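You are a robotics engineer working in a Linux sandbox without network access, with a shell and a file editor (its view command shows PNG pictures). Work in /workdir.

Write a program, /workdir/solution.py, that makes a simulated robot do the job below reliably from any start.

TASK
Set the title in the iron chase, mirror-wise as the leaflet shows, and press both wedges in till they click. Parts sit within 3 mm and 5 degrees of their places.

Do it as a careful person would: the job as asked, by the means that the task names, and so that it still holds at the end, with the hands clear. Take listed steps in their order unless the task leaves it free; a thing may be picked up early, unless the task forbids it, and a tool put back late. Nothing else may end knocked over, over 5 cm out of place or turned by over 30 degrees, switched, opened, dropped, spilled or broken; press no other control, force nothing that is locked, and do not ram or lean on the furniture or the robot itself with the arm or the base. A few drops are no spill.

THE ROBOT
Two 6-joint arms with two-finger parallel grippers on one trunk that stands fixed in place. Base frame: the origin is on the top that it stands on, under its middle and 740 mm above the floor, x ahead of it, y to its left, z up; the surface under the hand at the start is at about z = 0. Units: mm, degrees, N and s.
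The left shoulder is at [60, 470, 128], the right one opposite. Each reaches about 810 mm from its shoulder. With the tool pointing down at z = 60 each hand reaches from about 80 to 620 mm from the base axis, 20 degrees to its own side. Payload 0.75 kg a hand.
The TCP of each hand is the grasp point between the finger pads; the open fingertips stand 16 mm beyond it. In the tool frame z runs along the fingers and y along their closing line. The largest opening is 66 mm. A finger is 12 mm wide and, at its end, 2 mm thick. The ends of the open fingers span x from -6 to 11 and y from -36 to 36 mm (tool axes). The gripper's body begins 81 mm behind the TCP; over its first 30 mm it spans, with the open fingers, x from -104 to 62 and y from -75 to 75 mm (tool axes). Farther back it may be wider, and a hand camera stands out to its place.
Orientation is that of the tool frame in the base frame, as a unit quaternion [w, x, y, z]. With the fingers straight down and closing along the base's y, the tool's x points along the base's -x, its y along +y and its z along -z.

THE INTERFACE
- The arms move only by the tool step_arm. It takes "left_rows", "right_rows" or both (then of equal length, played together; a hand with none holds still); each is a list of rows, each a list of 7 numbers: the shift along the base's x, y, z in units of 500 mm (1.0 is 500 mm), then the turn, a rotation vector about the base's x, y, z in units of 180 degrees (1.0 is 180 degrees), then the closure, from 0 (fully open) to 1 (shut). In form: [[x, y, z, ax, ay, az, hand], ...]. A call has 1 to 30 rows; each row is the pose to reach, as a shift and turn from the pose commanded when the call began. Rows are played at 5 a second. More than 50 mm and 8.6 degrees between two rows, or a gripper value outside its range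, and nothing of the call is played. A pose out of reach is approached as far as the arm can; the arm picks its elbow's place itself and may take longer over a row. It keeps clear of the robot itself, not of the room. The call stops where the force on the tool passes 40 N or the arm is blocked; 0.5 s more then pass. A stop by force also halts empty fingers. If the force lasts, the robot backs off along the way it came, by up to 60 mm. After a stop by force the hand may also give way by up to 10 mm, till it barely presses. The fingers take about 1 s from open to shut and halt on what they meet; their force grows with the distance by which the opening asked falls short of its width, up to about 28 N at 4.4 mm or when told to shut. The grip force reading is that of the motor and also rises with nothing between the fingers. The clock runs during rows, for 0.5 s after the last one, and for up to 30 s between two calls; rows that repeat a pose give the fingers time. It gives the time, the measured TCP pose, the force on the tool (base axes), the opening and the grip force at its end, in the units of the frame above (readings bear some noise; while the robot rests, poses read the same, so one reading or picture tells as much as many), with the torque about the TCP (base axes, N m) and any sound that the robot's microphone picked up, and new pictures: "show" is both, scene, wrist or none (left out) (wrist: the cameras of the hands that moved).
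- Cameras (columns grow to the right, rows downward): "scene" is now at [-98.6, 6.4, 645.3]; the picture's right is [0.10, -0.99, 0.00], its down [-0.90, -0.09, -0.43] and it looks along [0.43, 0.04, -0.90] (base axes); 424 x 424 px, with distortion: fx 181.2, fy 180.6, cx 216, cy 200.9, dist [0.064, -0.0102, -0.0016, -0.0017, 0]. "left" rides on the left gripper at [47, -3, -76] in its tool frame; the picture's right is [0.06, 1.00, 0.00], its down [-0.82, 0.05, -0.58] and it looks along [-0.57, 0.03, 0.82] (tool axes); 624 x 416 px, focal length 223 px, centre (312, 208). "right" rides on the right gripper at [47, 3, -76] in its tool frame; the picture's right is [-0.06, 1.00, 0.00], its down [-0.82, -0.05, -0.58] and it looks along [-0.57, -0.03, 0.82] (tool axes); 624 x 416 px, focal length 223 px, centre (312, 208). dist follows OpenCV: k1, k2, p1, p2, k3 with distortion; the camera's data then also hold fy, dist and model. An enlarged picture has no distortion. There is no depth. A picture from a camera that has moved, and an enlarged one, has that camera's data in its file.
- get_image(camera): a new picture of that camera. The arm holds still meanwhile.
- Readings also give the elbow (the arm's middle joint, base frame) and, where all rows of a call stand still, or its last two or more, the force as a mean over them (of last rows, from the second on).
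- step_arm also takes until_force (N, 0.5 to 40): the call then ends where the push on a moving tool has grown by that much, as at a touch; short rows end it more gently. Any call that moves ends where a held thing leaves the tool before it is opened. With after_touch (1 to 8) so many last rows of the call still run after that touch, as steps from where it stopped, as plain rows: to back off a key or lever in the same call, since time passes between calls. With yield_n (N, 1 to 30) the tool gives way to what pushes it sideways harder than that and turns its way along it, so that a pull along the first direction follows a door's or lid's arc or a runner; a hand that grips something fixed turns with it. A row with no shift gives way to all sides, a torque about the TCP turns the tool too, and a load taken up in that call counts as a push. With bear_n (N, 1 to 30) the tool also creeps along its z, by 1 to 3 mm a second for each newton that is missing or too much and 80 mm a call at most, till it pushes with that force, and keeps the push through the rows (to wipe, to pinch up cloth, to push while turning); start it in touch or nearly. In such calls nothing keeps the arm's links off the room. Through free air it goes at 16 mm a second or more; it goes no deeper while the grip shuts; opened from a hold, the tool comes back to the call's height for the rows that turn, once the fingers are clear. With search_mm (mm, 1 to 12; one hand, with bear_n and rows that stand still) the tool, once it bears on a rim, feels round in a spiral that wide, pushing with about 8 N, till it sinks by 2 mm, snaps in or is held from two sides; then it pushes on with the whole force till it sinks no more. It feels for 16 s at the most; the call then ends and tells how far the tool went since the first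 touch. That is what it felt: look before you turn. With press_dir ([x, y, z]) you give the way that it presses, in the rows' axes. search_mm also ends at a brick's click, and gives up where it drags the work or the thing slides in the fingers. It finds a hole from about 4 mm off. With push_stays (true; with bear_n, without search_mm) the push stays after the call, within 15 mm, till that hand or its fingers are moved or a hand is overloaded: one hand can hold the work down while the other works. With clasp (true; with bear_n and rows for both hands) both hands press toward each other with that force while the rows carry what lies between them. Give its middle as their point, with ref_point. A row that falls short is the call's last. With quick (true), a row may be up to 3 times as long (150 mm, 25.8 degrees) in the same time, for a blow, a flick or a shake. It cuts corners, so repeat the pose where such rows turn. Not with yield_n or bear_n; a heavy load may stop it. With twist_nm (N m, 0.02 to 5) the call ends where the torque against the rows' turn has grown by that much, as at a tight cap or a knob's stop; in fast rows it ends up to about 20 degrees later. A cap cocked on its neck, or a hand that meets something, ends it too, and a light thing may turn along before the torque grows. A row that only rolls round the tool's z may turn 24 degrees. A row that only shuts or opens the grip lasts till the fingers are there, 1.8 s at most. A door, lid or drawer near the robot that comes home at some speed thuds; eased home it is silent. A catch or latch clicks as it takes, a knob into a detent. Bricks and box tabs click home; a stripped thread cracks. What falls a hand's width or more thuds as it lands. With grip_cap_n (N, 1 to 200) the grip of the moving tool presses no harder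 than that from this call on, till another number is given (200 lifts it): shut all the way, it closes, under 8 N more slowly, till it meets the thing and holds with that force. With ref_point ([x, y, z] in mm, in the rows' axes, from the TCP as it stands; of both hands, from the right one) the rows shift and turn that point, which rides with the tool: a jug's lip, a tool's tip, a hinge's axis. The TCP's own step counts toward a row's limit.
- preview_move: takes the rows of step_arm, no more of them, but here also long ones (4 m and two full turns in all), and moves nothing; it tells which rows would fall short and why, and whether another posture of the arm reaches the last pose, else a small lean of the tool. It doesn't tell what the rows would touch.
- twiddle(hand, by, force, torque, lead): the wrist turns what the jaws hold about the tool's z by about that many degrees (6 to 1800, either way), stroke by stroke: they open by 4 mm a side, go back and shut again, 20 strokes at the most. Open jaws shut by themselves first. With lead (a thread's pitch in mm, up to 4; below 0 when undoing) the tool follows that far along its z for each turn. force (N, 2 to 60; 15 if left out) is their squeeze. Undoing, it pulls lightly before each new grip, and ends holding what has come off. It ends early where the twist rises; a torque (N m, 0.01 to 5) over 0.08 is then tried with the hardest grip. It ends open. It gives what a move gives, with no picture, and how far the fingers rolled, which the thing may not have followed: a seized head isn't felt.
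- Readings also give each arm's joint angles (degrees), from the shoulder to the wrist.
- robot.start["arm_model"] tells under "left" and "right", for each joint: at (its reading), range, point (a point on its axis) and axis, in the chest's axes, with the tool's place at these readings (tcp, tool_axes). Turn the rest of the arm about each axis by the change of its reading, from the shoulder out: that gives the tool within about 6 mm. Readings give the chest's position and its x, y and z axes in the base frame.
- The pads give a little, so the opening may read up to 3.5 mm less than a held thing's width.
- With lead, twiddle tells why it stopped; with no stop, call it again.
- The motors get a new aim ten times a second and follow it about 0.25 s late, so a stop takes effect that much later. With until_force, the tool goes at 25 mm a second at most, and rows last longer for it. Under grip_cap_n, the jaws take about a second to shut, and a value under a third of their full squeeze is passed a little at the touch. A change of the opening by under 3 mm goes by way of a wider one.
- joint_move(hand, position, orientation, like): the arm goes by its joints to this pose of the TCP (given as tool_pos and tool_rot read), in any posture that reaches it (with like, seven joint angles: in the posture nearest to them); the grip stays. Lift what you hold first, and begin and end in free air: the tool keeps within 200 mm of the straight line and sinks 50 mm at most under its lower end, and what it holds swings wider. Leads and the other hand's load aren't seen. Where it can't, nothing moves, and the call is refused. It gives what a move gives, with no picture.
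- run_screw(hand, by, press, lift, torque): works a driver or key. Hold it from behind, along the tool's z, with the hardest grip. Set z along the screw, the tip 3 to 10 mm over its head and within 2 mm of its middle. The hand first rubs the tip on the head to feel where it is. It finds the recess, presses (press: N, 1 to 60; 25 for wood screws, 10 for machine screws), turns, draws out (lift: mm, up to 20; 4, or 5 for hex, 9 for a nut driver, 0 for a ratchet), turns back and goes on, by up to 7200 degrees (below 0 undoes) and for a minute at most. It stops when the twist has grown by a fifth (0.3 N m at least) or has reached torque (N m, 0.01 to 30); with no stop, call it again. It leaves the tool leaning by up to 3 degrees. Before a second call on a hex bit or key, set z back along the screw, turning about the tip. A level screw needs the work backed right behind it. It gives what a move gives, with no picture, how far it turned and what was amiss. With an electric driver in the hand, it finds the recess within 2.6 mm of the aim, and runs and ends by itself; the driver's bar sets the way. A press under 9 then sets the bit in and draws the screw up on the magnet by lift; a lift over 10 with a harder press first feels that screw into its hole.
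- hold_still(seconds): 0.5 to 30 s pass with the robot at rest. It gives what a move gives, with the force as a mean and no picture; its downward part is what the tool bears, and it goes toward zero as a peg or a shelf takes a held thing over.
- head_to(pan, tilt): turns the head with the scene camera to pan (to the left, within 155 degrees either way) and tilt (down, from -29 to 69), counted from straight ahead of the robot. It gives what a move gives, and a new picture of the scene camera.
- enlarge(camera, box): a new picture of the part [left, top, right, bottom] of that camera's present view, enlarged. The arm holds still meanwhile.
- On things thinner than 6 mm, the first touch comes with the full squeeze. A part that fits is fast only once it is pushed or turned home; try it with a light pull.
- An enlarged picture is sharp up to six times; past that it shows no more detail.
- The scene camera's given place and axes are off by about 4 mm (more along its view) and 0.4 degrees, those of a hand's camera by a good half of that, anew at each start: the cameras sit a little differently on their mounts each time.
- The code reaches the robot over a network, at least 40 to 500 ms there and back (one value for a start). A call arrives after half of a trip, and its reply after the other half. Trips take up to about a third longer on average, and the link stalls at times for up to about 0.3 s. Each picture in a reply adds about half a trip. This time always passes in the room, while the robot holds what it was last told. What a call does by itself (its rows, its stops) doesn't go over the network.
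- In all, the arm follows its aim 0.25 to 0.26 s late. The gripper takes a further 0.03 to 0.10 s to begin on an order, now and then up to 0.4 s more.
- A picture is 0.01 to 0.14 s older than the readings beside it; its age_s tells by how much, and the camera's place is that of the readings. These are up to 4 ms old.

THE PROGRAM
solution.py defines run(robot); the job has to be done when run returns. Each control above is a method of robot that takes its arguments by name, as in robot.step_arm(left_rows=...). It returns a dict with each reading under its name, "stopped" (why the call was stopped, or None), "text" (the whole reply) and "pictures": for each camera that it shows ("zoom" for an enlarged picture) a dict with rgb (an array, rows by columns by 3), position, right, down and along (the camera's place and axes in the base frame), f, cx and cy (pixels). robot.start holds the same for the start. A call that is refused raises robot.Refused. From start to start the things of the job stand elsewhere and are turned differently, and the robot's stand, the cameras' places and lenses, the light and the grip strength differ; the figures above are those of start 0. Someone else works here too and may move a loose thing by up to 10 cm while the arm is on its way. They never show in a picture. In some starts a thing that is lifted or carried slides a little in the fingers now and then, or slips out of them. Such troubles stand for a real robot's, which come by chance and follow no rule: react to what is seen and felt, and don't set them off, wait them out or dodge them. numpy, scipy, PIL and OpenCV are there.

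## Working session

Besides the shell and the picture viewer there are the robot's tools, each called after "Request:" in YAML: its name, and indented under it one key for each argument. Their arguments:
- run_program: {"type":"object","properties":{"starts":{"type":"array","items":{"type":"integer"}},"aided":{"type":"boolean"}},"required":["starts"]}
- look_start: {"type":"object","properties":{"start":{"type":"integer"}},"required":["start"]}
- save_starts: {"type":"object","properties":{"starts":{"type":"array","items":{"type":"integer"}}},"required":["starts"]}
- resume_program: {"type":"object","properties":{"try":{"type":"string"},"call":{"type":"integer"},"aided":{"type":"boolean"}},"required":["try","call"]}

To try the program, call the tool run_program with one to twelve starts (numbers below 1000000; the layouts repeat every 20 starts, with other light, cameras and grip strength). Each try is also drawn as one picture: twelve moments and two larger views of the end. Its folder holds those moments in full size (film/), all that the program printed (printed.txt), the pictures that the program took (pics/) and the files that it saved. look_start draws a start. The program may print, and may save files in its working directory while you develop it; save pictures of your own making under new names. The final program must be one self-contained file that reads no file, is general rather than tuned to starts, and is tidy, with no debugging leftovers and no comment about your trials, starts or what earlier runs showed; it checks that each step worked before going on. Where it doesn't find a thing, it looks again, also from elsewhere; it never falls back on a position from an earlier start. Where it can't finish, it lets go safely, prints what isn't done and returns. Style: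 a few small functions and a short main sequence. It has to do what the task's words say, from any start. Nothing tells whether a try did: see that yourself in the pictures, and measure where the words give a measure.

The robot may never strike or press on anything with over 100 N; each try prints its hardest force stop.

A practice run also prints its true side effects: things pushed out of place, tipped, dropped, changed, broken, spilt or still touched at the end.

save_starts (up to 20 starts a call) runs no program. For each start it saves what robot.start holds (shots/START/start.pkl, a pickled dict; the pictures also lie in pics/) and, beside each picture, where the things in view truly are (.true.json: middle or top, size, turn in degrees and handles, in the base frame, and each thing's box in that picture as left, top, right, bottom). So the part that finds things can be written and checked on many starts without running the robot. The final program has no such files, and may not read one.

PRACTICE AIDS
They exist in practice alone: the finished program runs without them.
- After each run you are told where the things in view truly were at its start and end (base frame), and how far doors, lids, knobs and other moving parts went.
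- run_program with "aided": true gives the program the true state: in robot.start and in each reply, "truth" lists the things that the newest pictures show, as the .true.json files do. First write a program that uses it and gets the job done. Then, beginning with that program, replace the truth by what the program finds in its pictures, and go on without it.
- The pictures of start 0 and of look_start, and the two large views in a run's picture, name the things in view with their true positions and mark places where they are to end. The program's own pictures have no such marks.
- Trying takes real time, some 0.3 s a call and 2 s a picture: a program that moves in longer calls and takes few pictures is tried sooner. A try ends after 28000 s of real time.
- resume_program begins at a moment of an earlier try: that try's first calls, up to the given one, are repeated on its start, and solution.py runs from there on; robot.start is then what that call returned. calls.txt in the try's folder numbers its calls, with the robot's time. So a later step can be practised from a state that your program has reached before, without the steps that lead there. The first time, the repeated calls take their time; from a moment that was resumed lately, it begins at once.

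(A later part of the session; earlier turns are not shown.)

```bash
cd /workdir; cat src/p6_job.py; cat dev/hooks.py
```

```text
# ---------------------------------------------------------------------------------------------
# The steps

def park_pose(arm):
    return pose((270, np.sign(arm.pivots[0, 1]) * 440, 240), DOWN)


def park(arm, bench):
    if bench is None:
        arm.follow(line(arm.tool, park_pose(arm)))
    elif not arm.is_at(park_pose(arm), 20):
        travel(arm, bench, park_pose(arm))


def see_part(arm, bench, part, first):
    """Where a loose part is, by the hand's camera."""
    view = arm.look()
    found = arm.locate(view, partial(part_edges, part.kind), part.pose, bench.boxes(), first)
    if found is None or first and not shows_glyph(view, part.kind, found):
        raise Trouble(f"the {part.kind.name} is not where it was")
    return Part(part.kind, flat(*found[:3, 3], yaw_of(found)))


def see_load(arm, view):
    if arm.opening < 5 or not arm.check_load(view):
        raise Trouble(f"the {arm.load.kind.name} is not seen in the fingers")


def see_chase(arm, bench, first):
    """Measure the chase by the hand's camera; at the first look, the part in the fingers too."""
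    view, boxes = arm.look(), bench.set_boxes()
    if arm.load:
        if first:
            see_load(arm, view)
        boxes.append((view.tool @ arm.load.pose, arm.load.kind.size))
    start = flat(*bench.chase[:2, 3], 0, yaw_of(bench.chase)) if first else bench.chase
    found = arm.locate(view, chase_edges, start, boxes, first)
    if found is None:
        raise Trouble("the chase is not where it was")
    bench.chase = found
    return view


def pick(bench, part, grip):
    arm, hold = grip.arm, hold_of(grip)
    arm.grip(opening_for(grip))
    travel(arm, bench, shifted(part.pose @ hold, Z * HOVER))
    bench.loose = [other for other in bench.loose if other is not part]
    part = see_part(arm, bench, part, first=True)
    arm.settle(shifted(part.pose @ hold, Z * 22), slack=2)
    arm.go(part.pose @ hold)
    part = see_part(arm, bench, part, first=False)
    arm.settle(part.pose @ hold, slack=1.3)
    arm.grip(0)
    if not width_of(grip) - 4 < arm.opening < opening_for(grip) - 8:
        raise Trouble(f"the fingers missed the {part.kind.name}")
    held = inv(arm.tool) @ part.pose
    arm.load = Part(part.kind, nudged(held, gap(held, inv(hold)) * (0, 1, 0, 1, 0, 1)))
    arm.go(shifted(part.pose @ hold, Z * HOVER))
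    see_load(arm, arm.look())


def let_go(arm):
    """Open the fingers a little and rise; gives the part that was held, where it now stands."""
    part = Part(arm.load.kind, arm.tool @ arm.load.pose)
    arm.grip(arm.opening + 9)
    arm.load = None
    arm.go(shifted(arm.tool, Z * 35))
    return part


def put_down(arm, bench, spot):
    travel(arm, bench, shifted(spot, Z * HOVER) @ inv(arm.load.pose))
    arm.check_load(arm.look())
    arm.go(shifted(spot, -Z * 5) @ inv(arm.load.pose), touching=True)
    kind, T = let_go(arm)
    bench.loose.append(Part(kind, flat(*T[:2, 3], spot[2, 3], yaw_of(T))))


def lookout(arm, bench, slot, hold):
    """A tool pose over the chase, on the way to a slot, from which the camera sees much of the chase."""
    facing, heights = np.sign((slot @ hold)[0, 0]), bench.heights()
    for share in (1, 0.7, 0.4, 0):
        aside = share * facing * max(40 - facing * slot[0, 3], 0)
        tool = bench.chase @ shifted(slot, (aside, 0, HOVER)) @ hold
        if arm.reaches(arm.joints(tool)) and clearance(heights, moved(tool, hand_points(arm.opening))) > 15:
            break
    return tool


def stands_upright(arm, bench, part):
    """Whether a part that was just let go in the chase stands there, and has no end perched on a rim."""
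    view = see_chase(arm, bench, first=False)
    freedom = freedoms([2, 0.7, 1.5, 4, 5, 2], bench.chase)
    fit = fit_edges(view, partial(part_edges, part.kind), part.pose, freedom, bench.boxes(), retries=0)
    if fit.support < 0.4:
        raise Trouble(f"the {part.kind.name} is not seen in its channel")
    return np.abs((inv(bench.chase) @ fit.pose)[2, :2] * part.kind.size[:2]).max() < 6.5


def insert(arm, bench, step, slot):
    """Lower the held part past its neighbour, close up the row just over the channel, and set it in."""
    def aim(aside, up):
        return bench.chase @ shifted(slot, (aside, 0, up)) @ inv(arm.load.pose)

    for attempt in range(4):
        travel(arm, bench, lookout(arm, bench, slot, inv(arm.load.pose)))
        see_chase(arm, bench, first=True)
        arm.settle(aim(8 + 3 * attempt, 33), slack=2)
        arm.go(aim(8 + 3 * attempt, 15), step=6)
        see_chase(arm, bench, first=False)
        arm.go(aim(0.7 * attempt, 15), step=4, touching=True)
        arm.settle(aim(0.7 * attempt, 15), slack=1)
        arm.go(aim(0.7 * attempt, -3 - attempt), step=4, touching=True)
        see_chase(arm, bench, first=False)
        if gap(aim(0, 0), arm.tool)[2] < (8 if step.kind in WEDGES else 6.5):
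            load, gripped = arm.load, arm.tool
            part = let_go(arm)
            if step.kind in WEDGES or stands_upright(arm, bench, part):
                bench.set[step] = Part(step.kind, slot)
                return
            arm.go(gripped, touching=True)
            arm.grip(0)
            arm.load = load
        arm.go(shifted(arm.tool, Z * HOVER), step=6)
    raise Trouble(f"the {step.kind.name} does not go into its channel")


def make_way(arms, bench, arm):
    for other in arms:
        if other is not arm:
            park(other, bench)


def set_part(arms, bench, step, failed):
    """Bring a step's part into its slot, by way of a spot on the bench if need be."""
    for _ in range(3):
        part, grip, slot, spot = choose(arms, bench, step, failed)
        make_way(arms, bench, grip.arm)
        failed[grip] += 1
        pick(bench, part, grip)
        if spot is None:
            insert(grip.arm, bench, step, slot)
        else:
            put_down(grip.arm, bench, spot)
        failed[grip] -= 1
        if step in bench.set:
            return
    raise Trouble(f"the {step.kind.name} can't be turned the right way")


def press(arms, bench, step, failed):
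    """Press a wedge that stands in its slot down with the shut fingertips, harder and harder, till it clicks."""
    for _, grip, slot in setting_grips(arms, bench, step, failed):
        if may_hold(grip, bench.chase @ slot):
            break
    else:
        raise Trouble(f"no way to press the {step.kind.name}")
    arm, touch = grip.arm, shifted(hold_of(grip), Z * GRIP_DEPTH)
    make_way(arms, bench, arm)
    failed[grip] += 1
    arm.grip(opening_for(grip))
    travel(arm, bench, lookout(arm, bench, slot, hold_of(grip)))
    see_chase(arm, bench, first=True)
    arm.go(bench.chase @ shifted(slot, Z * 10) @ touch)
    see_chase(arm, bench, first=False)
    arm.grip(0)
    for depth in (8, 14, 20, 26, 32):
        if step not in arm.ear.clicked:
            arm.settle(bench.chase @ shifted(slot, Z * 8) @ touch, slack=1.3)
            arm.go(bench.chase @ shifted(slot, -Z * depth) @ touch, step=4, touching=True)
    arm.go(bench.chase @ shifted(slot, Z * 30) @ touch)
    if step not in arm.ear.clicked:
        raise Trouble(f"the {step.kind.name} does not click")


def clear_hand(arm, bench):
    """Rise, put down what is still held, and go to the side."""
    if arm.load and arm.opening < 5:
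        arm.load = None
    if arm.tool[2, 3] < 60:
        if arm.load is None:
            arm.grip(arm.opening + 9)
        arm.go(shifted(arm.tool, Z * (75 - arm.tool[2, 3])))
    if arm.load:
        heights, held = bench.heights(), inv(arm.load.pose)
        for spot in free_spots(heights, arm.load.kind):
            if has_room(arm, heights, spot @ held, arm.opening + 9) and may_go(arm, spot @ held, 30):
                put_down(arm, bench, spot)
                break
    park(arm, bench)


def undone(bench, ear):
    return [step for step in STEPS if not bench or step not in bench.set or step.kind in WEDGES and step not in ear.clicked]


def run(robot):
    ear, bench, failed, setbacks = Ear(), None, Counter(), Counter()
    arms = [Arm(robot, side, ear) for side in ("left", "right")]
    while max(setbacks.values(), default=0) < 6:
        try:
            for arm in arms:
                clear_hand(arm, bench)
            bench = Bench(bench_view(robot))
            if not undone(bench, ear):
                print("The title is set, and both wedges have clicked.")
                return
            for ear.step in undone(bench, ear):
                if ear.step not in bench.set:
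                    set_part(arms, bench, ear.step, failed)
                if ear.step in undone(bench, ear):
                    press(arms, bench, ear.step, failed)
        except (Trouble, robot.Refused) as trouble:
            print("Looking again:", trouble)
        setbacks[ear.step] += 1
    for arm in arms:
        with suppress(Trouble, robot.Refused):
            clear_hand(arm, bench)
    print("Not done:", ", ".join(step.kind.name for step in undone(bench, ear)))




# ---- development hooks (not part of the final program) ----
import pickle as _pk, time as _tm, traceback as _tb
np.set_printoptions(precision=1, suppress=True, linewidth=220)
_LOG = open("log.txt", "w"); _S = dict(n=0, t=0, pic=None, truth=None, surveys=0)
def _log(*a): print("%6.1f" % _S["t"], *a, file=_LOG, flush=True)
_print = print
def print(*a, **k):
    if "file" in k: return _print(*a, **k)
    _log("PRINT", *a); _print(*[str(x)[:160] for x in a])
class _Spy:
    def __init__(s, r): s._r = r; s.start = r.start; s.Refused = r.Refused; s.calls = 0; s.tiles = []
    def __getattr__(s, name):
        def call(**k):
            r = getattr(s._r, name)(**k); s.calls += name != "preview_move"
            _S["t"] = r.get("t", _S["t"]); _S["calls"] = s.calls
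            if r.get("truth"): _S["truth"] = r["truth"]
            extra = {a: b for a, b in r.items() if not a.startswith(("left_", "right_", "chest", "head")) and "joints allow" not in a and "of its own" not in a and a not in ("t", "text", "pictures", "truth", "stopped")}
            if name != "preview_move" and (extra or r["stopped"]): _log("REPLY", name, r["stopped"], extra)
            if name == "preview_move" and "short" in r["text"]: _log("preview", r["text"][:130])
            if name == "head_to": s.tiles = []; s.wide = r["pictures"]["scene"]
            if name == "enlarge":
                if not _S.get("keys"): _S["keys"] = 1; _log("enlarge keys", list(r))
                _S["pic"] = r["pictures"]["zoom"]
                if k["camera"] == "scene":
                    s.tiles.append(_S["pic"])
                    if len(s.tiles) == 6:
                        _pk.dump(dict(tiles=s.tiles, wide=s.wide), open("survey%d.pkl" % _S["surveys"], "wb")); _S["surveys"] += 1
            return r
        return call
_fit = fit_edges
def fit_edges(view, edges, start, freedom, boxes=(), **k):
    f = _fit(view, edges, start, freedom, boxes, **k)
    if getattr(edges, 'func', None) is finger_edges: _log('fingers', f.support, f.pose[:3, 3])
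    if view.tool is not None:
        kind = getattr(edges, "args", [None])[0]; _S["n"] += 1
        _log("  fit", _S["n"], kind.name if kind else "chase", "held" if len(freedom) == 6 else "", "sup %.2f" % f.support, "doubt", f.doubt, "chg", gap(start, f.pose))
        _pk.dump(dict(jpg=cv2.imencode(".jpg", _S["pic"]["rgb"], [1, 95])[1], lens={a: _S["pic"][a] for a in ("f", "cx", "cy")}, camera=view.camera, tool=view.tool, opening=view.opening,
                      kind=kind and kind.name, start=start, freedom=freedom, boxes=list(boxes), pose=f.pose, support=f.support), open("fit%03d.pkl" % _S["n"], "wb"))
    return f
_follow = Arm.follow; _MOVES = []
def _follow2(self, path, touching=False, **k):
    q0 = self.q; cm, way = self.commands(path)
    r = _follow(self, path, touching, **k)
    _MOVES.append(dict(side=self.side, q0=q0, q=self.q, cmd=cm[-1], way=way, touch=touching, n=len(path), lever=self.forward(self.q)[1][:, 2], load=self.load and self.load.kind.name)); _pk.dump(_MOVES, open("moves.pkl", "wb"))
    _log("  move", self.side, "n", len(path), "to", path[-1][:3, 3], "miss", gap(path[-1], self.tool), "touch" if touching else "", "trim", self.trim[1:3].round(2).tolist(), "w", self.opening)
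    return r
Arm.follow = _follow2
def _wrap(name, show):
    f = globals()[name]
    def g(*a, **k):
        t = _tm.process_time(); r = f(*a, **k); _log(name.upper(), "call", _S.get("calls"), "cpu %.1f" % (_tm.process_time() - t), show(r, *a)); return r
    globals()[name] = g
_wrap("choose", lambda r, *a: (r[1].kind.name, r[1].arm.side, r[1].yaw, r[1].lean, "margin", a[1].margin, r[0].pose[:2, 3], "direct" if r[3] is None else r[3][:2, 3]))
_wrap("pick", lambda r, b, p, g: ("held", gap(inv(hold_of(g)), g.arm.load.pose), "err", g.arm.error))
_wrap("insert", lambda r, arm, b, step, slot: (_rel(step.kind, b, slot), "err", arm.error))
_wrap("stands_upright", lambda r, arm, b, part: (r, part.kind.name))
_wrap("press", lambda r, *a: "")
def _rel(kind, b, slot):
    c, p = _true("iron chase"), _true(_NAME[kind], (b.chase @ slot)[:3, 3])
    return "true %s" % ((inv(c) @ p)[:3, 3] + Z * (9 - 1.5 * (kind in GLYPHS)) - slot[:3, 3]) if len(c) and len(p) else ""
def _true(name, near=None):
    c = [t for t in _S["truth"] or [] if t["name"] == name]
    if near is not None: c.sort(key=lambda t: np.linalg.norm(np.array(t["centre"]) - near))
    return c and flat(*c[0]["centre"], c[0].get("yaw", 0))
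_NAME = {M: 'letter m type', U: 'letter u type', B: 'letter b type', L: 'letter l type', A: 'letter a type', ROSETTE: 'rosette type', SPACER: 'wooden spacer', RED: 'red wedge', ORANGE: 'orange wedge'}
def _seen(r, arm, bench, *a):
    if not arm.load: return ""
    T = arm.tool @ arm.load.pose; rel = inv(bench.chase) @ T
    c, p = _true("iron chase"), _true(_NAME[arm.load.kind], T[:3, 3]); out = "est %s yaw %.1f" % (rel[:3, 3], yaw_of(rel))
    if len(c) and len(p): t = inv(c) @ p; out += " true %s yaw %.1f" % (t[:3, 3] + Z * (9 - 1.5 * (arm.load.kind in GLYPHS)), yaw_of(t))
    return out
_wrap("see_chase", _seen)
_run = run
def run(robot):
    spy = _Spy(robot)
    if robot.start.get("t", 1) > 0 or "arm_model" not in robot.start:
        _log("resumed", list(robot.start))
        spy.start = {**_pk.load(open("/workdir/shots/0/start.pkl", "rb")), **robot.start, **robot.hold_still(seconds=0.5)}
        spy.start["pictures"] = {c: robot.get_image(camera=c)["pictures"][c] for c in ("left", "right")}
    try: _run(spy)
    except Exception: _log(_tb.format_exc()); _print(_tb.format_exc()[-500:])
    if _S["truth"]:
        spy.head_to(pan=0, tilt=60); c = _true("iron chase"); bad = []; worst = 0
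        for step, x in zip(STEPS, (-57.5, -29.9, -5.3, 17.3, 41.6, 64, -45.6, -8.1, 29.4, 64)):
            p = _true(_NAME[step.kind], moved(c, np.array([x, step.y, 10.]))) if len(c) else []
            if not len(p): bad.append(step.kind.name + " unseen"); continue
            t = inv(c) @ p; d = t[:3, 3] - (x, step.y, 10.5 if step.kind in GLYPHS else 9 if step.kind is SPACER else 10)
            a = min(abs(wrap(yaw_of(t) - k)) for k in step.kind.turns); worst = max(worst, np.linalg.norm(d))
            if np.linalg.norm(d) > 3 or a > 5: bad.append(step.kind.name)
        print("VERDICT", bad or "ok, worst %.1f mm" % worst)
```

Request:
run_program:
  starts: [51,53,55,56,57,59,72,74]
  aided: true

```text
start 51: the program ran to its end; ended at 1190 s after 996 calls; force stops 0; side effects: none; picture: runs/027_start51/film.png
truly, at the start (base frame, mm): iron chase middle [307.0, 164.0, 9.0], turned -71.0 degrees; letter m type middle [289.0, -4.0, 12.0], turned 128.0 degrees; letter u type middle [358.0, 322.0, 12.0], turned -148.0 degrees; letter b type middle [203.0, -107.0, 12.0], turned 91.0 degrees; letter l type middle [174.0, 185.0, 12.0], turned 173.0 degrees; letter a type middle [234.0, 308.0, 12.0], turned 164.0 degrees; rosette type middle [309.0, -169.0, 12.0], turned 25.0 degrees; wooden spacer middle [258.0, 360.0, 10.0], turned -177.0 degrees; wooden spacer middle [155.0, -22.0, 10.0], turned -169.0 degrees; red wedge middle [140.0, 67.0, 11.0], turned -131.0 degrees; orange wedge middle [211.0, 30.0, 11.0], turned -15.0 degrees; title leaflet middle [472.0, -6.0, 147.0], turned -89.0 degrees; red handle middle [305.0, -275.0, 45.0], turned -90.0 degrees; blue handle middle [235.0, -275.0, 45.0], turned -90.0 degrees; green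 handle middle [375.0, -275.0, 45.0], turned -90.0 degrees; white handle middle [335.0, -340.0, 45.0], turned -90.0 degrees
truly, at the end (base frame, mm): iron chase middle [307.0, 164.0, 9.0], turned -71.0 degrees; letter m type middle [312.0, 226.0, 20.0], turned -71.0 degrees; letter u type middle [320.0, 200.0, 20.0], turned -71.0 degrees; letter b type middle [328.0, 177.0, 20.0], turned -71.0 degrees; letter l type middle [335.0, 156.0, 20.0], turned -71.0 degrees; letter a type middle [344.0, 132.0, 20.0], turned -71.0 degrees; rosette type middle [278.0, 161.0, 20.0], turned -71.0 degrees; wooden spacer middle [266.0, 198.0, 18.0], turned 109.0 degrees; wooden spacer middle [290.0, 126.0, 18.0], turned 109.0 degrees; red wedge middle [350.0, 111.0, 19.0], turned -71.0 degrees; orange wedge middle [197.0, -5.0, 11.0], turned -180.0 degrees; yellow handle middle [235.0, -340.0, 45.0], turned -90.0 degrees; white handle middle [335.0, -340.0, 45.0], turned -90.0 degrees; iron tool stand middle [310.0, -520.0, 17.0], turned -90.0 degrees; ferrule middle [225.0, -465.0, 7.0], turned -90.0 degrees; ferrule middle [225.0, -410.0, 7.0], turned -90.0 degrees
Looking again: the orange wedge is not where it was
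Looking again: the orange wedge does not go into its channel
Looking again: the orange wedge does not go into its channel
Looking again: the orange wedge does not go into its channel
Looking again: the orange wedge does not go into its channel
Looking again: the orange wedge does not go into its channel
Not done: orange wedge
VERDICT ['orange wedge']

start 53: the program ran to its end; ended at 561 s after 539 calls; force stops 0; side effects: none; picture: runs/027_start53/film.png
truly, at the start (base frame, mm): iron chase middle [251.0, -78.0, 9.0], turned 91.0 degrees; letter m type middle [313.0, -229.0, 12.0], turned 73.0 degrees; letter u type middle [463.0, 297.0, 12.0], turned 28.0 degrees; letter b type middle [249.0, 86.0, 12.0], turned 96.0 degrees; letter l type middle [139.0, 55.0, 12.0], turned -155.0 degrees; letter a type middle [372.0, 107.0, 12.0], turned 83.0 degrees; rosette type middle [147.0, -120.0, 12.0], turned -11.0 degrees; wooden spacer middle [290.0, 294.0, 10.0], turned -103.0 degrees; wooden spacer middle [352.0, -162.0, 10.0], turned -90.0 degrees; red wedge middle [95.0, -62.0, 11.0], turned 126.0 degrees; orange wedge middle [203.0, 253.0, 11.0], turned 51.0 degrees; title leaflet middle [482.0, 0.0, 147.0], turned -90.0 degrees; red handle middle [305.0, -325.0, 45.0], turned -90.0 degrees; blue handle middle [235.0, -325.0, 45.0], turned -90.0 degrees; green handle middle [375.0, -325.0, 45.0], turned -90.0 degrees; yellow handle middle [235.0, -390.0, 45.0], turned -90.0 degrees
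truly, at the end (base frame, mm): iron chase middle [251.0, -78.0, 9.0], turned 91.0 degrees; letter m type middle [228.0, -136.0, 20.0], turned 91.0 degrees; letter u type middle [228.0, -109.0, 20.0], turned 92.0 degrees; letter b type middle [227.0, -85.0, 20.0], turned 92.0 degrees; letter l type middle [226.0, -63.0, 20.0], turned 92.0 degrees; letter a type middle [226.0, -38.0, 20.0], turned 92.0 degrees; rosette type middle [279.0, -86.0, 20.0], turned 1.0 degrees; wooden spacer middle [280.0, -123.0, 18.0], turned -88.0 degrees; wooden spacer middle [278.0, -47.0, 18.0], turned -89.0 degrees; red wedge middle [225.0, -15.0, 19.0], turned 92.0 degrees; orange wedge middle [277.0, -13.0, 19.0], turned -89.0 degrees; yellow handle middle [235.0, -390.0, 45.0], turned -90.0 degrees; white handle middle [335.0, -390.0, 45.0], turned -90.0 degrees; red handle middle [305.0, -325.0, 45.0], turned -90.0 degrees; blue handle middle [235.0, -325.0, 45.0], turned -90.0 degrees; ferrule middle [225.0, -460.0, 7.0], turned -90.0 degrees
Looking again: the spacer is not where it was
Looking again: the spacer is not where it was
The title is set, and both wedges have clicked.
VERDICT ok, worst 2.1 mm

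start 55: the program ran to its end; ended at 519 s after 495 calls; force stops 0; side effects: none; picture: runs/027_start55/film.png
truly, at the start (base frame, mm): iron chase middle [295.0, 126.0, 9.0], turned -93.0 degrees; letter m type middle [166.0, -230.0, 12.0], turned 77.0 degrees; letter u type middle [333.0, -19.0, 12.0], turned -132.0 degrees; letter b type middle [115.0, 236.0, 12.0], turned 95.0 degrees; letter l type middle [128.0, 102.0, 12.0], turned -135.0 degrees; letter a type middle [276.0, 288.0, 12.0], turned 164.0 degrees; rosette type middle [325.0, -173.0, 12.0], turned -156.0 degrees; wooden spacer middle [338.0, 438.0, 10.0], turned -136.0 degrees; wooden spacer middle [179.0, -8.0, 10.0], turned -21.0 degrees; red wedge middle [299.0, -70.0, 11.0], turned -87.0 degrees; orange wedge middle [382.0, 54.0, 11.0], turned -25.0 degrees; title leaflet middle [482.0, 100.0, 147.0], turned -90.0 degrees; red handle middle [305.0, -225.0, 45.0], turned -90.0 degrees; green handle middle [375.0, -225.0, 45.0], turned -90.0 degrees; blue handle middle [235.0, -225.0, 45.0], turned -90.0 degrees; white handle middle [335.0, -290.0, 45.0], turned -90.0 degrees
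truly, at the end (base frame, mm): iron chase middle [295.0, 126.0, 9.0], turned -93.0 degrees; letter m type middle [322.0, 182.0, 20.0], turned -93.0 degrees; letter u type middle [321.0, 154.0, 20.0], turned -93.0 degrees; letter b type middle [319.0, 131.0, 20.0], turned -93.0 degrees; letter l type middle [317.0, 108.0, 20.0], turned -93.0 degrees; letter a type middle [316.0, 83.0, 20.0], turned -93.0 degrees; rosette type middle [268.0, 136.0, 20.0], turned -3.0 degrees; wooden spacer middle [269.0, 173.0, 18.0], turned 87.0 degrees; wooden spacer middle [265.0, 99.0, 18.0], turned -93.0 degrees; red wedge middle [315.0, 61.0, 19.0], turned -93.0 degrees; orange wedge middle [263.0, 64.0, 19.0], turned 87.0 degrees; iron tool stand middle [310.0, -470.0, 17.0], turned -90.0 degrees; tool leaflet middle [481.0, -470.0, 147.0], turned -90.0 degrees; ferrule middle [225.0, -415.0, 7.0], turned -90.0 degrees; ferrule middle [225.0, -470.0, 7.0], turned -90.0 degrees; ferrule middle [225.0, -360.0, 7.0], turned -90.0 degrees
The title is set, and both wedges have clicked.
VERDICT ok, worst 1.3 mm

start 56: the program ran to its end; ended at 426 s after 404 calls; force stops 0; side effects: none; picture: runs/027_start56/film.png
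truly, at the start (base frame, mm): iron chase middle [247.0, -13.0, 9.0], turned 75.0 degrees; letter m type middle [62.0, -90.0, 12.0], turned 90.0 degrees; letter u type middle [121.0, 341.0, 12.0], turned -178.0 degrees; letter b type middle [86.0, 46.0, 12.0], turned -92.0 degrees; letter l type middle [155.0, 221.0, 12.0], turned 133.0 degrees; letter a type middle [267.0, 368.0, 12.0], turned 132.0 degrees; rosette type middle [15.0, -180.0, 12.0], turned 112.0 degrees; wooden spacer middle [300.0, 226.0, 10.0], turned 27.0 degrees; wooden spacer middle [209.0, -217.0, 10.0], turned -143.0 degrees; red wedge middle [259.0, -159.0, 11.0], turned 74.0 degrees; orange wedge middle [221.0, 244.0, 11.0], turned 67.0 degrees; title leaflet middle [425.0, 43.0, 147.0], turned -90.0 degrees; red handle middle [255.0, -275.0, 45.0], turned -90.0 degrees; green handle middle [325.0, -275.0, 45.0], turned -90.0 degrees; blue handle middle [185.0, -275.0, 45.0], turned -90.0 degrees; white handle middle [285.0, -340.0, 45.0], turned -90.0 degrees
truly, at the end (base frame, mm): iron chase middle [247.0, -13.0, 9.0], turned 75.0 degrees; letter m type middle [209.0, -62.0, 20.0], turned 75.0 degrees; letter u type middle [216.0, -36.0, 20.0], turned 75.0 degrees; letter b type middle [222.0, -12.0, 20.0], turned 75.0 degrees; letter l type middle [229.0, 9.0, 20.0], turned 75.0 degrees; letter a type middle [235.0, 34.0, 20.0], turned 75.0 degrees; rosette type middle [198.0, -127.0, 11.0], turned -48.0 degrees; wooden spacer middle [263.0, -64.0, 18.0], turned -105.0 degrees; wooden spacer middle [209.0, -217.0, 10.0], turned -143.0 degrees; red wedge middle [241.0, 55.0, 19.0], turned 75.0 degrees; orange wedge middle [221.0, 244.0, 11.0], turned 67.0 degrees; tool leaflet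 middle [431.0, -520.0, 147.0], turned -90.0 degrees; white handle middle [285.0, -340.0, 45.0], turned -90.0 degrees; iron tool stand middle [260.0, -520.0, 17.0], turned -90.0 degrees; yellow handle middle [185.0, -340.0, 45.0], turned -90.0 degrees; ferrule middle [175.0, -465.0, 7.0], turned -90.0 degrees
Looking again: the letter A is not where it was
Looking again: the right arm was stopped
Looking again: the rosette is not seen
Looking again: the rosette is not seen
Looking again: the rosette is not seen
Looking again: the rosette is not seen
Looking again: the rosette is not seen
Not done: rosette, spacer, orange wedge
VERDICT ['rosette', 'spacer', 'orange wedge']

start 57: the program ran to its end; ended at 438 s after 467 calls; force stops 0; side effects: none; picture: runs/027_start57/film.png
truly, at the start (base frame, mm): iron chase middle [286.0, -25.0, 9.0], turned -84.0 degrees; letter m type middle [215.0, -219.0, 12.0], turned -12.0 degrees; letter u type middle [187.0, -75.0, 12.0], turned -118.0 degrees; letter b type middle [140.0, -201.0, 12.0], turned -153.0 degrees; letter l type middle [78.0, 259.0, 12.0], turned 161.0 degrees; letter a type middle [306.0, 151.0, 12.0], turned -114.0 degrees; rosette type middle [99.0, -305.0, 12.0], turned 114.0 degrees; wooden spacer middle [218.0, 181.0, 10.0], turned -179.0 degrees; wooden spacer middle [336.0, -212.0, 10.0], turned 34.0 degrees; red wedge middle [211.0, -169.0, 11.0], turned 102.0 degrees; orange wedge middle [128.0, 31.0, 11.0], turned 126.0 degrees; title leaflet middle [459.0, 44.0, 147.0], turned -83.0 degrees; red handle middle [305.0, -325.0, 45.0], turned -90.0 degrees; green handle middle [375.0, -325.0, 45.0], turned -90.0 degrees; blue handle middle [235.0, -325.0, 45.0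], turned -90.0 degrees; white handle middle [335.0, -390.0, 45.0], turned -90.0 degrees
truly, at the end (base frame, mm): iron chase middle [286.0, -25.0, 9.0], turned -84.0 degrees; letter m type middle [304.0, 35.0, 20.0], turned -84.0 degrees; letter u type middle [307.0, 8.0, 20.0], turned -84.0 degrees; letter b type middle [309.0, -16.0, 20.0], turned -84.0 degrees; letter l type middle [311.0, -38.0, 20.0], turned -84.0 degrees; letter a type middle [313.0, -62.0, 20.0], turned -84.0 degrees; rosette type middle [257.0, -19.0, 20.0], turned -174.0 degrees; wooden spacer middle [253.0, 18.0, 18.0], turned 96.0 degrees; wooden spacer middle [261.0, -56.0, 18.0], turned 96.0 degrees; red wedge middle [316.0, -86.0, 19.0], turned 95.0 degrees; orange wedge middle [264.0, -91.0, 19.0], turned 96.0 degrees; yellow handle middle [235.0, -390.0, 45.0], turned -90.0 degrees; white handle middle [335.0, -390.0, 45.0], turned -90.0 degrees; red handle middle [305.0, -325.0, 45.0], turned -90.0 degrees; blue handle middle [235.0, -325.0, 45.0], turned -90.0 degrees; ferrule middle [225.0, -460.0, 7.0], turned -90.0 degrees
The title is set, and both wedges have clicked.
VERDICT ok, worst 2.3 mm

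start 59: the program ran to its end; ended at 574 s after 481 calls; force stops 0; side effects: none; picture: runs/027_start59/film.png
truly, at the start (base frame, mm): iron chase middle [333.0, 90.0, 9.0], turned -89.0 degrees; letter m type middle [197.0, 100.0, 12.0], turned -127.0 degrees; letter u type middle [92.0, 261.0, 12.0], turned -6.0 degrees; letter b type middle [307.0, -93.0, 12.0], turned 56.0 degrees; letter l type middle [239.0, 224.0, 12.0], turned 156.0 degrees; letter a type middle [143.0, 206.0, 12.0], turned 171.0 degrees; rosette type middle [475.0, -180.0, 12.0], turned 95.0 degrees; wooden spacer middle [312.0, 386.0, 10.0], turned -162.0 degrees; wooden spacer middle [153.0, -66.0, 10.0], turned -145.0 degrees; red wedge middle [354.0, -148.0, 11.0], turned -122.0 degrees; orange wedge middle [312.0, 245.0, 11.0], turned -100.0 degrees; title leaflet middle [482.0, 100.0, 147.0], turned -90.0 degrees; green handle middle [375.0, -225.0, 45.0], turned -90.0 degrees; red handle middle [305.0, -225.0, 45.0], turned -90.0 degrees; blue handle middle [235.0, -225.0, 45.0], turned -90.0 degrees; white handle middle [335.0, -290.0, 45.0], turned -90.0 degrees
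truly, at the end (base frame, mm): iron chase middle [333.0, 90.0, 9.0], turned -89.0 degrees; letter m type middle [357.0, 147.0, 20.0], turned -89.0 degrees; letter u type middle [356.0, 120.0, 20.0], turned -89.0 degrees; letter b type middle [357.0, 96.0, 20.0], turned -89.0 degrees; letter l type middle [357.0, 74.0, 20.0], turned -89.0 degrees; letter a type middle [357.0, 49.0, 20.0], turned -89.0 degrees; rosette type middle [305.0, 98.0, 20.0], turned 1.0 degrees; wooden spacer middle [312.0, 386.0, 10.0], turned -162.0 degrees; wooden spacer middle [304.0, 135.0, 18.0], turned 91.0 degrees; red wedge middle [358.0, 26.0, 19.0], turned 91.0 degrees; orange wedge middle [312.0, 245.0, 11.0], turned -100.0 degrees; iron tool stand middle [310.0, -470.0, 17.0], turned -90.0 degrees; ferrule middle [225.0, -470.0, 7.0], turned -90.0 degrees; ferrule middle [225.0, -415.0, 7.0], turned -90.0 degrees; tool leaflet middle [481.0, -470.0, 147.0], turned -90.0 degrees; ferrule middle [225.0, -525.0, 7.0], turned -90.0 degrees
Looking again: the spacer is not seen
Looking again: the spacer is not seen
Looking again: the spacer is not seen
Looking again: the spacer is not seen
Looking again: the spacer is not seen
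Looking again: the spacer is not seen
Not done: spacer, orange wedge
VERDICT ['spacer', 'orange wedge']

start 72: the program ran to its end; ended at 504 s after 540 calls; force stops 0; side effects: none; picture: runs/027_start72/film.png
truly, at the start (base frame, mm): iron chase middle [321.0, -2.0, 9.0], turned -89.0 degrees; letter m type middle [199.0, -91.0, 12.0], turned -94.0 degrees; letter u type middle [492.0, 271.0, 12.0], turned 130.0 degrees; letter b type middle [270.0, -121.0, 12.0], turned -87.0 degrees; letter l type middle [189.0, 131.0, 12.0], turned -44.0 degrees; letter a type middle [364.0, 179.0, 12.0], turned 145.0 degrees; rosette type middle [164.0, -210.0, 12.0], turned -52.0 degrees; wooden spacer middle [252.0, 276.0, 10.0], turned 114.0 degrees; wooden spacer middle [166.0, 19.0, 10.0], turned -82.0 degrees; red wedge middle [276.0, -230.0, 11.0], turned -31.0 degrees; orange wedge middle [352.0, 241.0, 11.0], turned 55.0 degrees; title leaflet middle [469.0, -34.0, 147.0], turned -92.0 degrees; red handle middle [305.0, -325.0, 45.0], turned -90.0 degrees; blue handle middle [235.0, -325.0, 45.0], turned -90.0 degrees; green handle middle [375.0, -325.0, 45.0], turned -90.0 degrees; yellow handle middle [235.0, -390.0, 45.0], turned -90.0 degrees
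truly, at the end (base frame, mm): iron chase middle [321.0, -2.0, 9.0], turned -89.0 degrees; letter m type middle [344.0, 56.0, 20.0], turned -89.0 degrees; letter u type middle [345.0, 29.0, 20.0], turned -89.0 degrees; letter b type middle [345.0, 5.0, 20.0], turned -89.0 degrees; letter l type middle [345.0, -17.0, 20.0], turned -89.0 degrees; letter a type middle [346.0, -41.0, 20.0], turned -89.0 degrees; rosette type middle [293.0, 7.0, 20.0], turned 1.0 degrees; wooden spacer middle [294.0, -31.0, 18.0], turned 91.0 degrees; wooden spacer middle [292.0, 44.0, 18.0], turned -89.0 degrees; red wedge middle [346.0, -64.0, 19.0], turned -89.0 degrees; orange wedge middle [295.0, -66.0, 19.0], turned -88.0 degrees; yellow handle middle [235.0, -390.0, 45.0], turned -90.0 degrees; white handle middle [335.0, -390.0, 45.0], turned -90.0 degrees; blue handle middle [235.0, -325.0, 45.0], turned -90.0 degrees; red handle middle [305.0, -325.0, 45.0], turned -90.0 degrees; ferrule middle [225.0, -460.0, 7.0], turned -90.0 degrees
The title is set, and both wedges have clicked.
VERDICT ok, worst 2.2 mm

start 74: the program ran to its end; ended at 463 s after 489 calls; force stops 0; side effects: none; picture: runs/027_start74/film.png
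truly, at the start (base frame, mm): iron chase middle [320.0, 7.0, 9.0], turned -100.0 degrees; letter m type middle [286.0, -173.0, 12.0], turned 154.0 degrees; letter u type middle [294.0, 264.0, 12.0], turned -174.0 degrees; letter b type middle [112.0, -154.0, 12.0], turned -147.0 degrees; letter l type middle [244.0, 243.0, 12.0], turned -102.0 degrees; letter a type middle [120.0, 156.0, 12.0], turned -153.0 degrees; rosette type middle [350.0, -278.0, 12.0], turned -33.0 degrees; wooden spacer middle [167.0, 93.0, 10.0], turned -169.0 degrees; wooden spacer middle [113.0, -27.0, 10.0], turned 143.0 degrees; red wedge middle [201.0, -174.0, 11.0], turned -134.0 degrees; orange wedge middle [358.0, 136.0, 11.0], turned -107.0 degrees; title leaflet middle [481.0, -7.0, 147.0], turned -90.0 degrees; red handle middle [305.0, -325.0, 45.0], turned -90.0 degrees; blue handle middle [235.0, -325.0, 45.0], turned -90.0 degrees; green handle middle [375.0, -325.0, 45.0], turned -90.0 degrees; white handle middle [335.0, -390.0, 45.0], turned -90.0 degrees
truly, at the end (base frame, mm): iron chase middle [320.0, 7.0, 9.0], turned -100.0 degrees; letter m type middle [354.0, 60.0, 20.0], turned -100.0 degrees; letter u type middle [349.0, 33.0, 20.0], turned -100.0 degrees; letter b type middle [346.0, 9.0, 20.0], turned -100.0 degrees; letter l type middle [342.0, -13.0, 20.0], turned -100.0 degrees; letter a type middle [337.0, -37.0, 20.0], turned -100.0 degrees; rosette type middle [295.0, 21.0, 20.0], turned 80.0 degrees; wooden spacer middle [300.0, 57.0, 18.0], turned 80.0 degrees; wooden spacer middle [287.0, -17.0, 18.0], turned 80.0 degrees; red wedge middle [333.0, -59.0, 19.0], turned -100.0 degrees; orange wedge middle [282.0, -50.0, 19.0], turned -100.0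 degrees; yellow handle middle [235.0, -390.0, 45.0], turned -90.0 degrees; white handle middle [335.0, -390.0, 45.0], turned -90.0 degrees; red handle middle [305.0, -325.0, 45.0], turned -90.0 degrees; blue handle middle [235.0, -325.0, 45.0], turned -90.0 degrees; ferrule middle [225.0, -460.0, 7.0], turned -90.0 degrees
Looking again: a pose is out of reach
The title is set, and both wedges have clicked.
VERDICT ok, worst 1.9 mm
```

```bash
cd /workdir; cat dev/tr.sh; grep -n "PRINT\|CHOOSE\|INSERT\|REPLY" runs/027_start51/log.txt | cut -c1-200 | head -60
```

```text
#!/bin/bash
# tr.sh run pattern [n]: lines before each matching PRINT
for r in runs/$1; do echo "== $r"; grep -v preview $r/log.txt | sed -E 's/ +/ /g; s/trim \[[^]]*\]//; s/array//g; s/doubt \[[^]]*\]//' | grep -B${3:-2} "PRINT.*$2" | cut -c1-${4:-170}; done
6:  11.1 CHOOSE call 11 cpu 1.3 ('letter M', 'left', 180, 0, 'margin', 8, array([293.4,   1. ]), 'direct')
33:  67.7 INSERT call 34 cpu 3.4 ('true [ 0.  -0.1  0.5]', 'err', array([-1.2,  0.4, -0.4, -0.1,  0.8,  0.7]))
34:  67.7 CHOOSE call 34 cpu 0.9 ('letter U', 'left', 0, 0, 'margin', 8, array([365.2, 328.4]), 'direct')
60: 112.6 INSERT call 56 cpu 1.9 ('true [ 1.3 -0.3  0.5]', 'err', array([-1.2,  0.3, -0.2,  0.1,  0.6,  0.5]))
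61: 112.6 CHOOSE call 56 cpu 1.2 ('letter B', 'left', 180, -12, 'margin', 8, array([ 205.9, -102.2]), 'direct')
89: 156.5 INSERT call 79 cpu 1.8 ('true [0.4 0.1 0.5]', 'err', array([-1. ,  0.4, -0.2,  0.1,  0.7,  0.5]))
90: 156.5 CHOOSE call 79 cpu 0.7 ('letter L', 'left', 0, 0, 'margin', 8, array([178.3, 190.7]), 'direct')
117: 205.2 INSERT call 103 cpu 1.6 ('true [1.6 0.5 0.5]', 'err', array([-1. ,  0.3, -0.1,  0.5,  0.7,  0.4]))
118: 205.2 CHOOSE call 103 cpu 0.9 ('letter A', 'left', 180, 12, 'margin', 8, array([240.3, 315.7]), 'direct')
147: 246.3 INSERT call 127 cpu 2.2 ('true [2.5 0.2 0.5]', 'err', array([-1.1,  0.3, -0.2,  0.3,  0.6,  1. ]))
148: 246.3 CHOOSE call 127 cpu 1.6 ('red wedge', 'left', 180, 0, 'margin', 8, array([144.9,  72.8]), 'direct')
167: 288.1 REPLY step_arm None {'heard': 'snap'}
172: 292.4 INSERT call 149 cpu 1.4 ('true [ 0.3 -0.6  0. ]', 'err', array([-1.2,  0.3, -0. ,  0.8,  0.6,  1.1]))
173: 292.4 CHOOSE call 149 cpu 1.4 ('spacer', 'left', 0, 0, 'margin', 8, array([262.9, 367.7]), 'direct')
207: 333.8 INSERT call 174 cpu 2.2 ('true [1.5 1.1 0. ]', 'err', array([-1.3,  0.3, -0.2, -0.1,  0.6,  1.3]))
208: 333.8 CHOOSE call 174 cpu 2.1 ('rosette', 'right', 0, 0, 'margin', 8, array([ 312. , -164.2]), array([240., -40.]))
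224: 371.6 CHOOSE call 191 cpu 2.4 ('rosette', 'left', 0, 0, 'margin', 8, array([239.1, -34.1]), 'direct')
255: 424.5 INSERT call 217 cpu 4.2 ('true [ 2.1 -0.1  0.5]', 'err', array([-1. ,  0.3, -0.2, -0. ,  0.6,  1.5]))
256: 424.5 CHOOSE call 217 cpu 1.2 ('spacer', 'left', 0, 0, 'margin', 8, array([158.7, -16.7]), 'direct')
286: 463.0 INSERT call 238 cpu 4.4 ('true [ 2.  -0.2  0. ]', 'err', array([-0.9,  0.2, -0.1,  0.1,  0.6,  1.4]))
287: 463.0 CHOOSE call 238 cpu 1.4 ('orange wedge', 'left', 180, 0, 'margin', 8, array([215.7,  35.4]), 'direct')
290: 473.2 PRINT Looking again: the orange wedge is not where it was
292: 485.4 CHOOSE call 250 cpu 2.0 ('orange wedge', 'left', 0, 0, 'margin', 8, array([248.1, -65.9]), 'direct')
367: 615.0 PRINT Looking again: the orange wedge does not go into its channel
373: 636.3 CHOOSE call 324 cpu 1.6 ('orange wedge', 'left', 0, 0, 'margin', 8, array([200.9,   0. ]), 'direct')
436: 751.6 PRINT Looking again: the orange wedge does not go into its channel
442: 772.9 CHOOSE call 388 cpu 1.1 ('orange wedge', 'left', 180, 0, 'margin', 8, array([201.9,   1. ]), 'direct')
507: 881.2 PRINT Looking again: the orange wedge does not go into its channel
513: 907.5 CHOOSE call 454 cpu 1.4 ('orange wedge', 'left', 0, 0, 'margin', 8, array([200.9,   0. ]), 'direct')
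583:1030.1 PRINT Looking again: the orange wedge does not go into its channel
589:1052.1 CHOOSE call 525 cpu 1.5 ('orange wedge', 'left', 180, 0, 'margin', 8, array([203.9,   2. ]), 'direct')
654:1163.0 PRINT Looking again: the orange wedge does not go into its channel
661:1188.1 PRINT Not done: orange wedge
662:1189.3 PRINT VERDICT ['orange wedge']
```

```bash
cd /workdir; grep -n "PRINT\|CHOOSE\|REPLY" runs/027_start56/log.txt | cut -c1-250 | head -60; echo;  grep -n "PRINT\|CHOOSE\|REPLY" runs/027_start59/log.txt | cut -c1-250 | head -40
```

```text
6:   9.7 CHOOSE call 11 cpu 1.0 ('letter M', 'right', 0, 0, 'margin', 8, array([ 64.3, -92.4]), 'direct')
43:  53.2 CHOOSE call 35 cpu 2.1 ('letter U', 'left', 90, 36, 'margin', 8, array([123.3, 342.2]), array([160.,  60.]))
58:  94.8 CHOOSE call 53 cpu 1.1 ('letter U', 'left', 180, 0, 'margin', 8, array([162.3,  53.4]), 'direct')
88: 136.1 CHOOSE call 78 cpu 0.4 ('letter B', 'left', 0, -12, 'margin', 8, array([87.8, 45.2]), 'direct')
119: 174.2 CHOOSE call 104 cpu 1.1 ('letter L', 'left', 180, 12, 'margin', 8, array([157.7, 222.2]), 'direct')
146: 205.7 CHOOSE call 125 cpu 1.1 ('letter A', 'left', 180, 0, 'margin', 8, array([270.8, 369.7]), 'direct')
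149: 213.4 PRINT Looking again: the letter A is not where it was
151: 220.7 CHOOSE call 136 cpu 0.8 ('letter A', 'left', 180, 0, 'margin', 8, array([258.9, 310.6]), 'direct')
179: 255.2 CHOOSE call 156 cpu 1.4 ('red wedge', 'right', 0, 0, 'margin', 8, array([ 262.9, -162.2]), 'direct')
198: 290.1 REPLY step_arm None {'heard': 'snap'}
205: 293.4 CHOOSE call 177 cpu 1.5 ('spacer', 'left', 0, 0, 'margin', 8, array([305.1, 227.1]), 'direct')
235: 332.4 CHOOSE call 200 cpu 1.8 ('rosette', 'right', 0, 0, 'margin', 8, array([  16.1, -182.9]), 'direct')
245: 362.1 REPLY step_arm stopped in row 14 (right hand): the held thing left the tool; the commanded pose is now the measured one {'stopped in row 14 (right hand)': 'the held thing left the tool; the commanded pose is now the measured one'}
246: 362.9 PRINT Looking again: the right arm was stopped
248: 369.0 PRINT Looking again: the rosette is not seen
249: 379.1 PRINT Looking again: the rosette is not seen
250: 390.4 PRINT Looking again: the rosette is not seen
251: 402.5 PRINT Looking again: the rosette is not seen
252: 415.0 PRINT Looking again: the rosette is not seen
253: 415.0 PRINT Not done: rosette, spacer, orange wedge
254: 426.2 PRINT VERDICT ['rosette', 'spacer', 'orange wedge']

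6:  10.4 CHOOSE call 11 cpu 1.4 ('letter M', 'left', 0, 0, 'margin', 8, array([192.1, 107.2]), 'direct')
36:  63.7 CHOOSE call 35 cpu 1.8 ('letter U', 'left', 270, 24, 'margin', 8, array([ 85.9, 269.4]), array([200.,   0.]))
50:  92.3 CHOOSE call 50 cpu 0.7 ('letter U', 'left', 0, 0, 'margin', 8, array([199.4,   0.7]), 'direct')
82: 132.5 CHOOSE call 75 cpu 0.6 ('letter B', 'left', 0, 24, 'margin', 8, array([303.2, -87.5]), 'direct')
112: 178.4 CHOOSE call 100 cpu 1.1 ('letter L', 'left', 180, 0, 'margin', 8, array([234.4, 233. ]), 'direct')
141: 216.6 CHOOSE call 123 cpu 1.0 ('letter A', 'left', 0, -12, 'margin', 8, array([138. , 214.3]), 'direct')
174: 268.9 CHOOSE call 151 cpu 1.2 ('red wedge', 'right', 0, 12, 'margin', 8, array([ 352.3, -141.6]), 'direct')
212: 350.2 REPLY step_arm None {'heard': 'snap'}
216: 351.9 CHOOSE call 190 cpu 1.6 ('spacer', 'left', 0, 0, 'margin', 8, array([147.8, -60. ]), 'direct')
246: 391.3 CHOOSE call 212 cpu 2.0 ('rosette', 'right', 0, -30, 'margin', 8, array([ 472.3, -173. ]), array([200.,   0.]))
262: 428.1 CHOOSE call 229 cpu 2.6 ('rosette', 'left', 0, 0, 'margin', 8, array([199.4,   0.3]), 'direct')
295: 482.3 PRINT Looking again: the spacer is not seen
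297: 489.4 PRINT Looking again: the spacer is not seen
298: 506.0 PRINT Looking again: the spacer is not seen
299: 520.9 PRINT Looking again: the spacer is not seen
300: 539.4 PRINT Looking again: the spacer is not seen
301: 556.8 PRINT Looking again: the spacer is not seen
302: 556.8 PRINT Not done: spacer, orange wedge
303: 573.8 PRINT VERDICT ['spacer', 'orange wedge']
```

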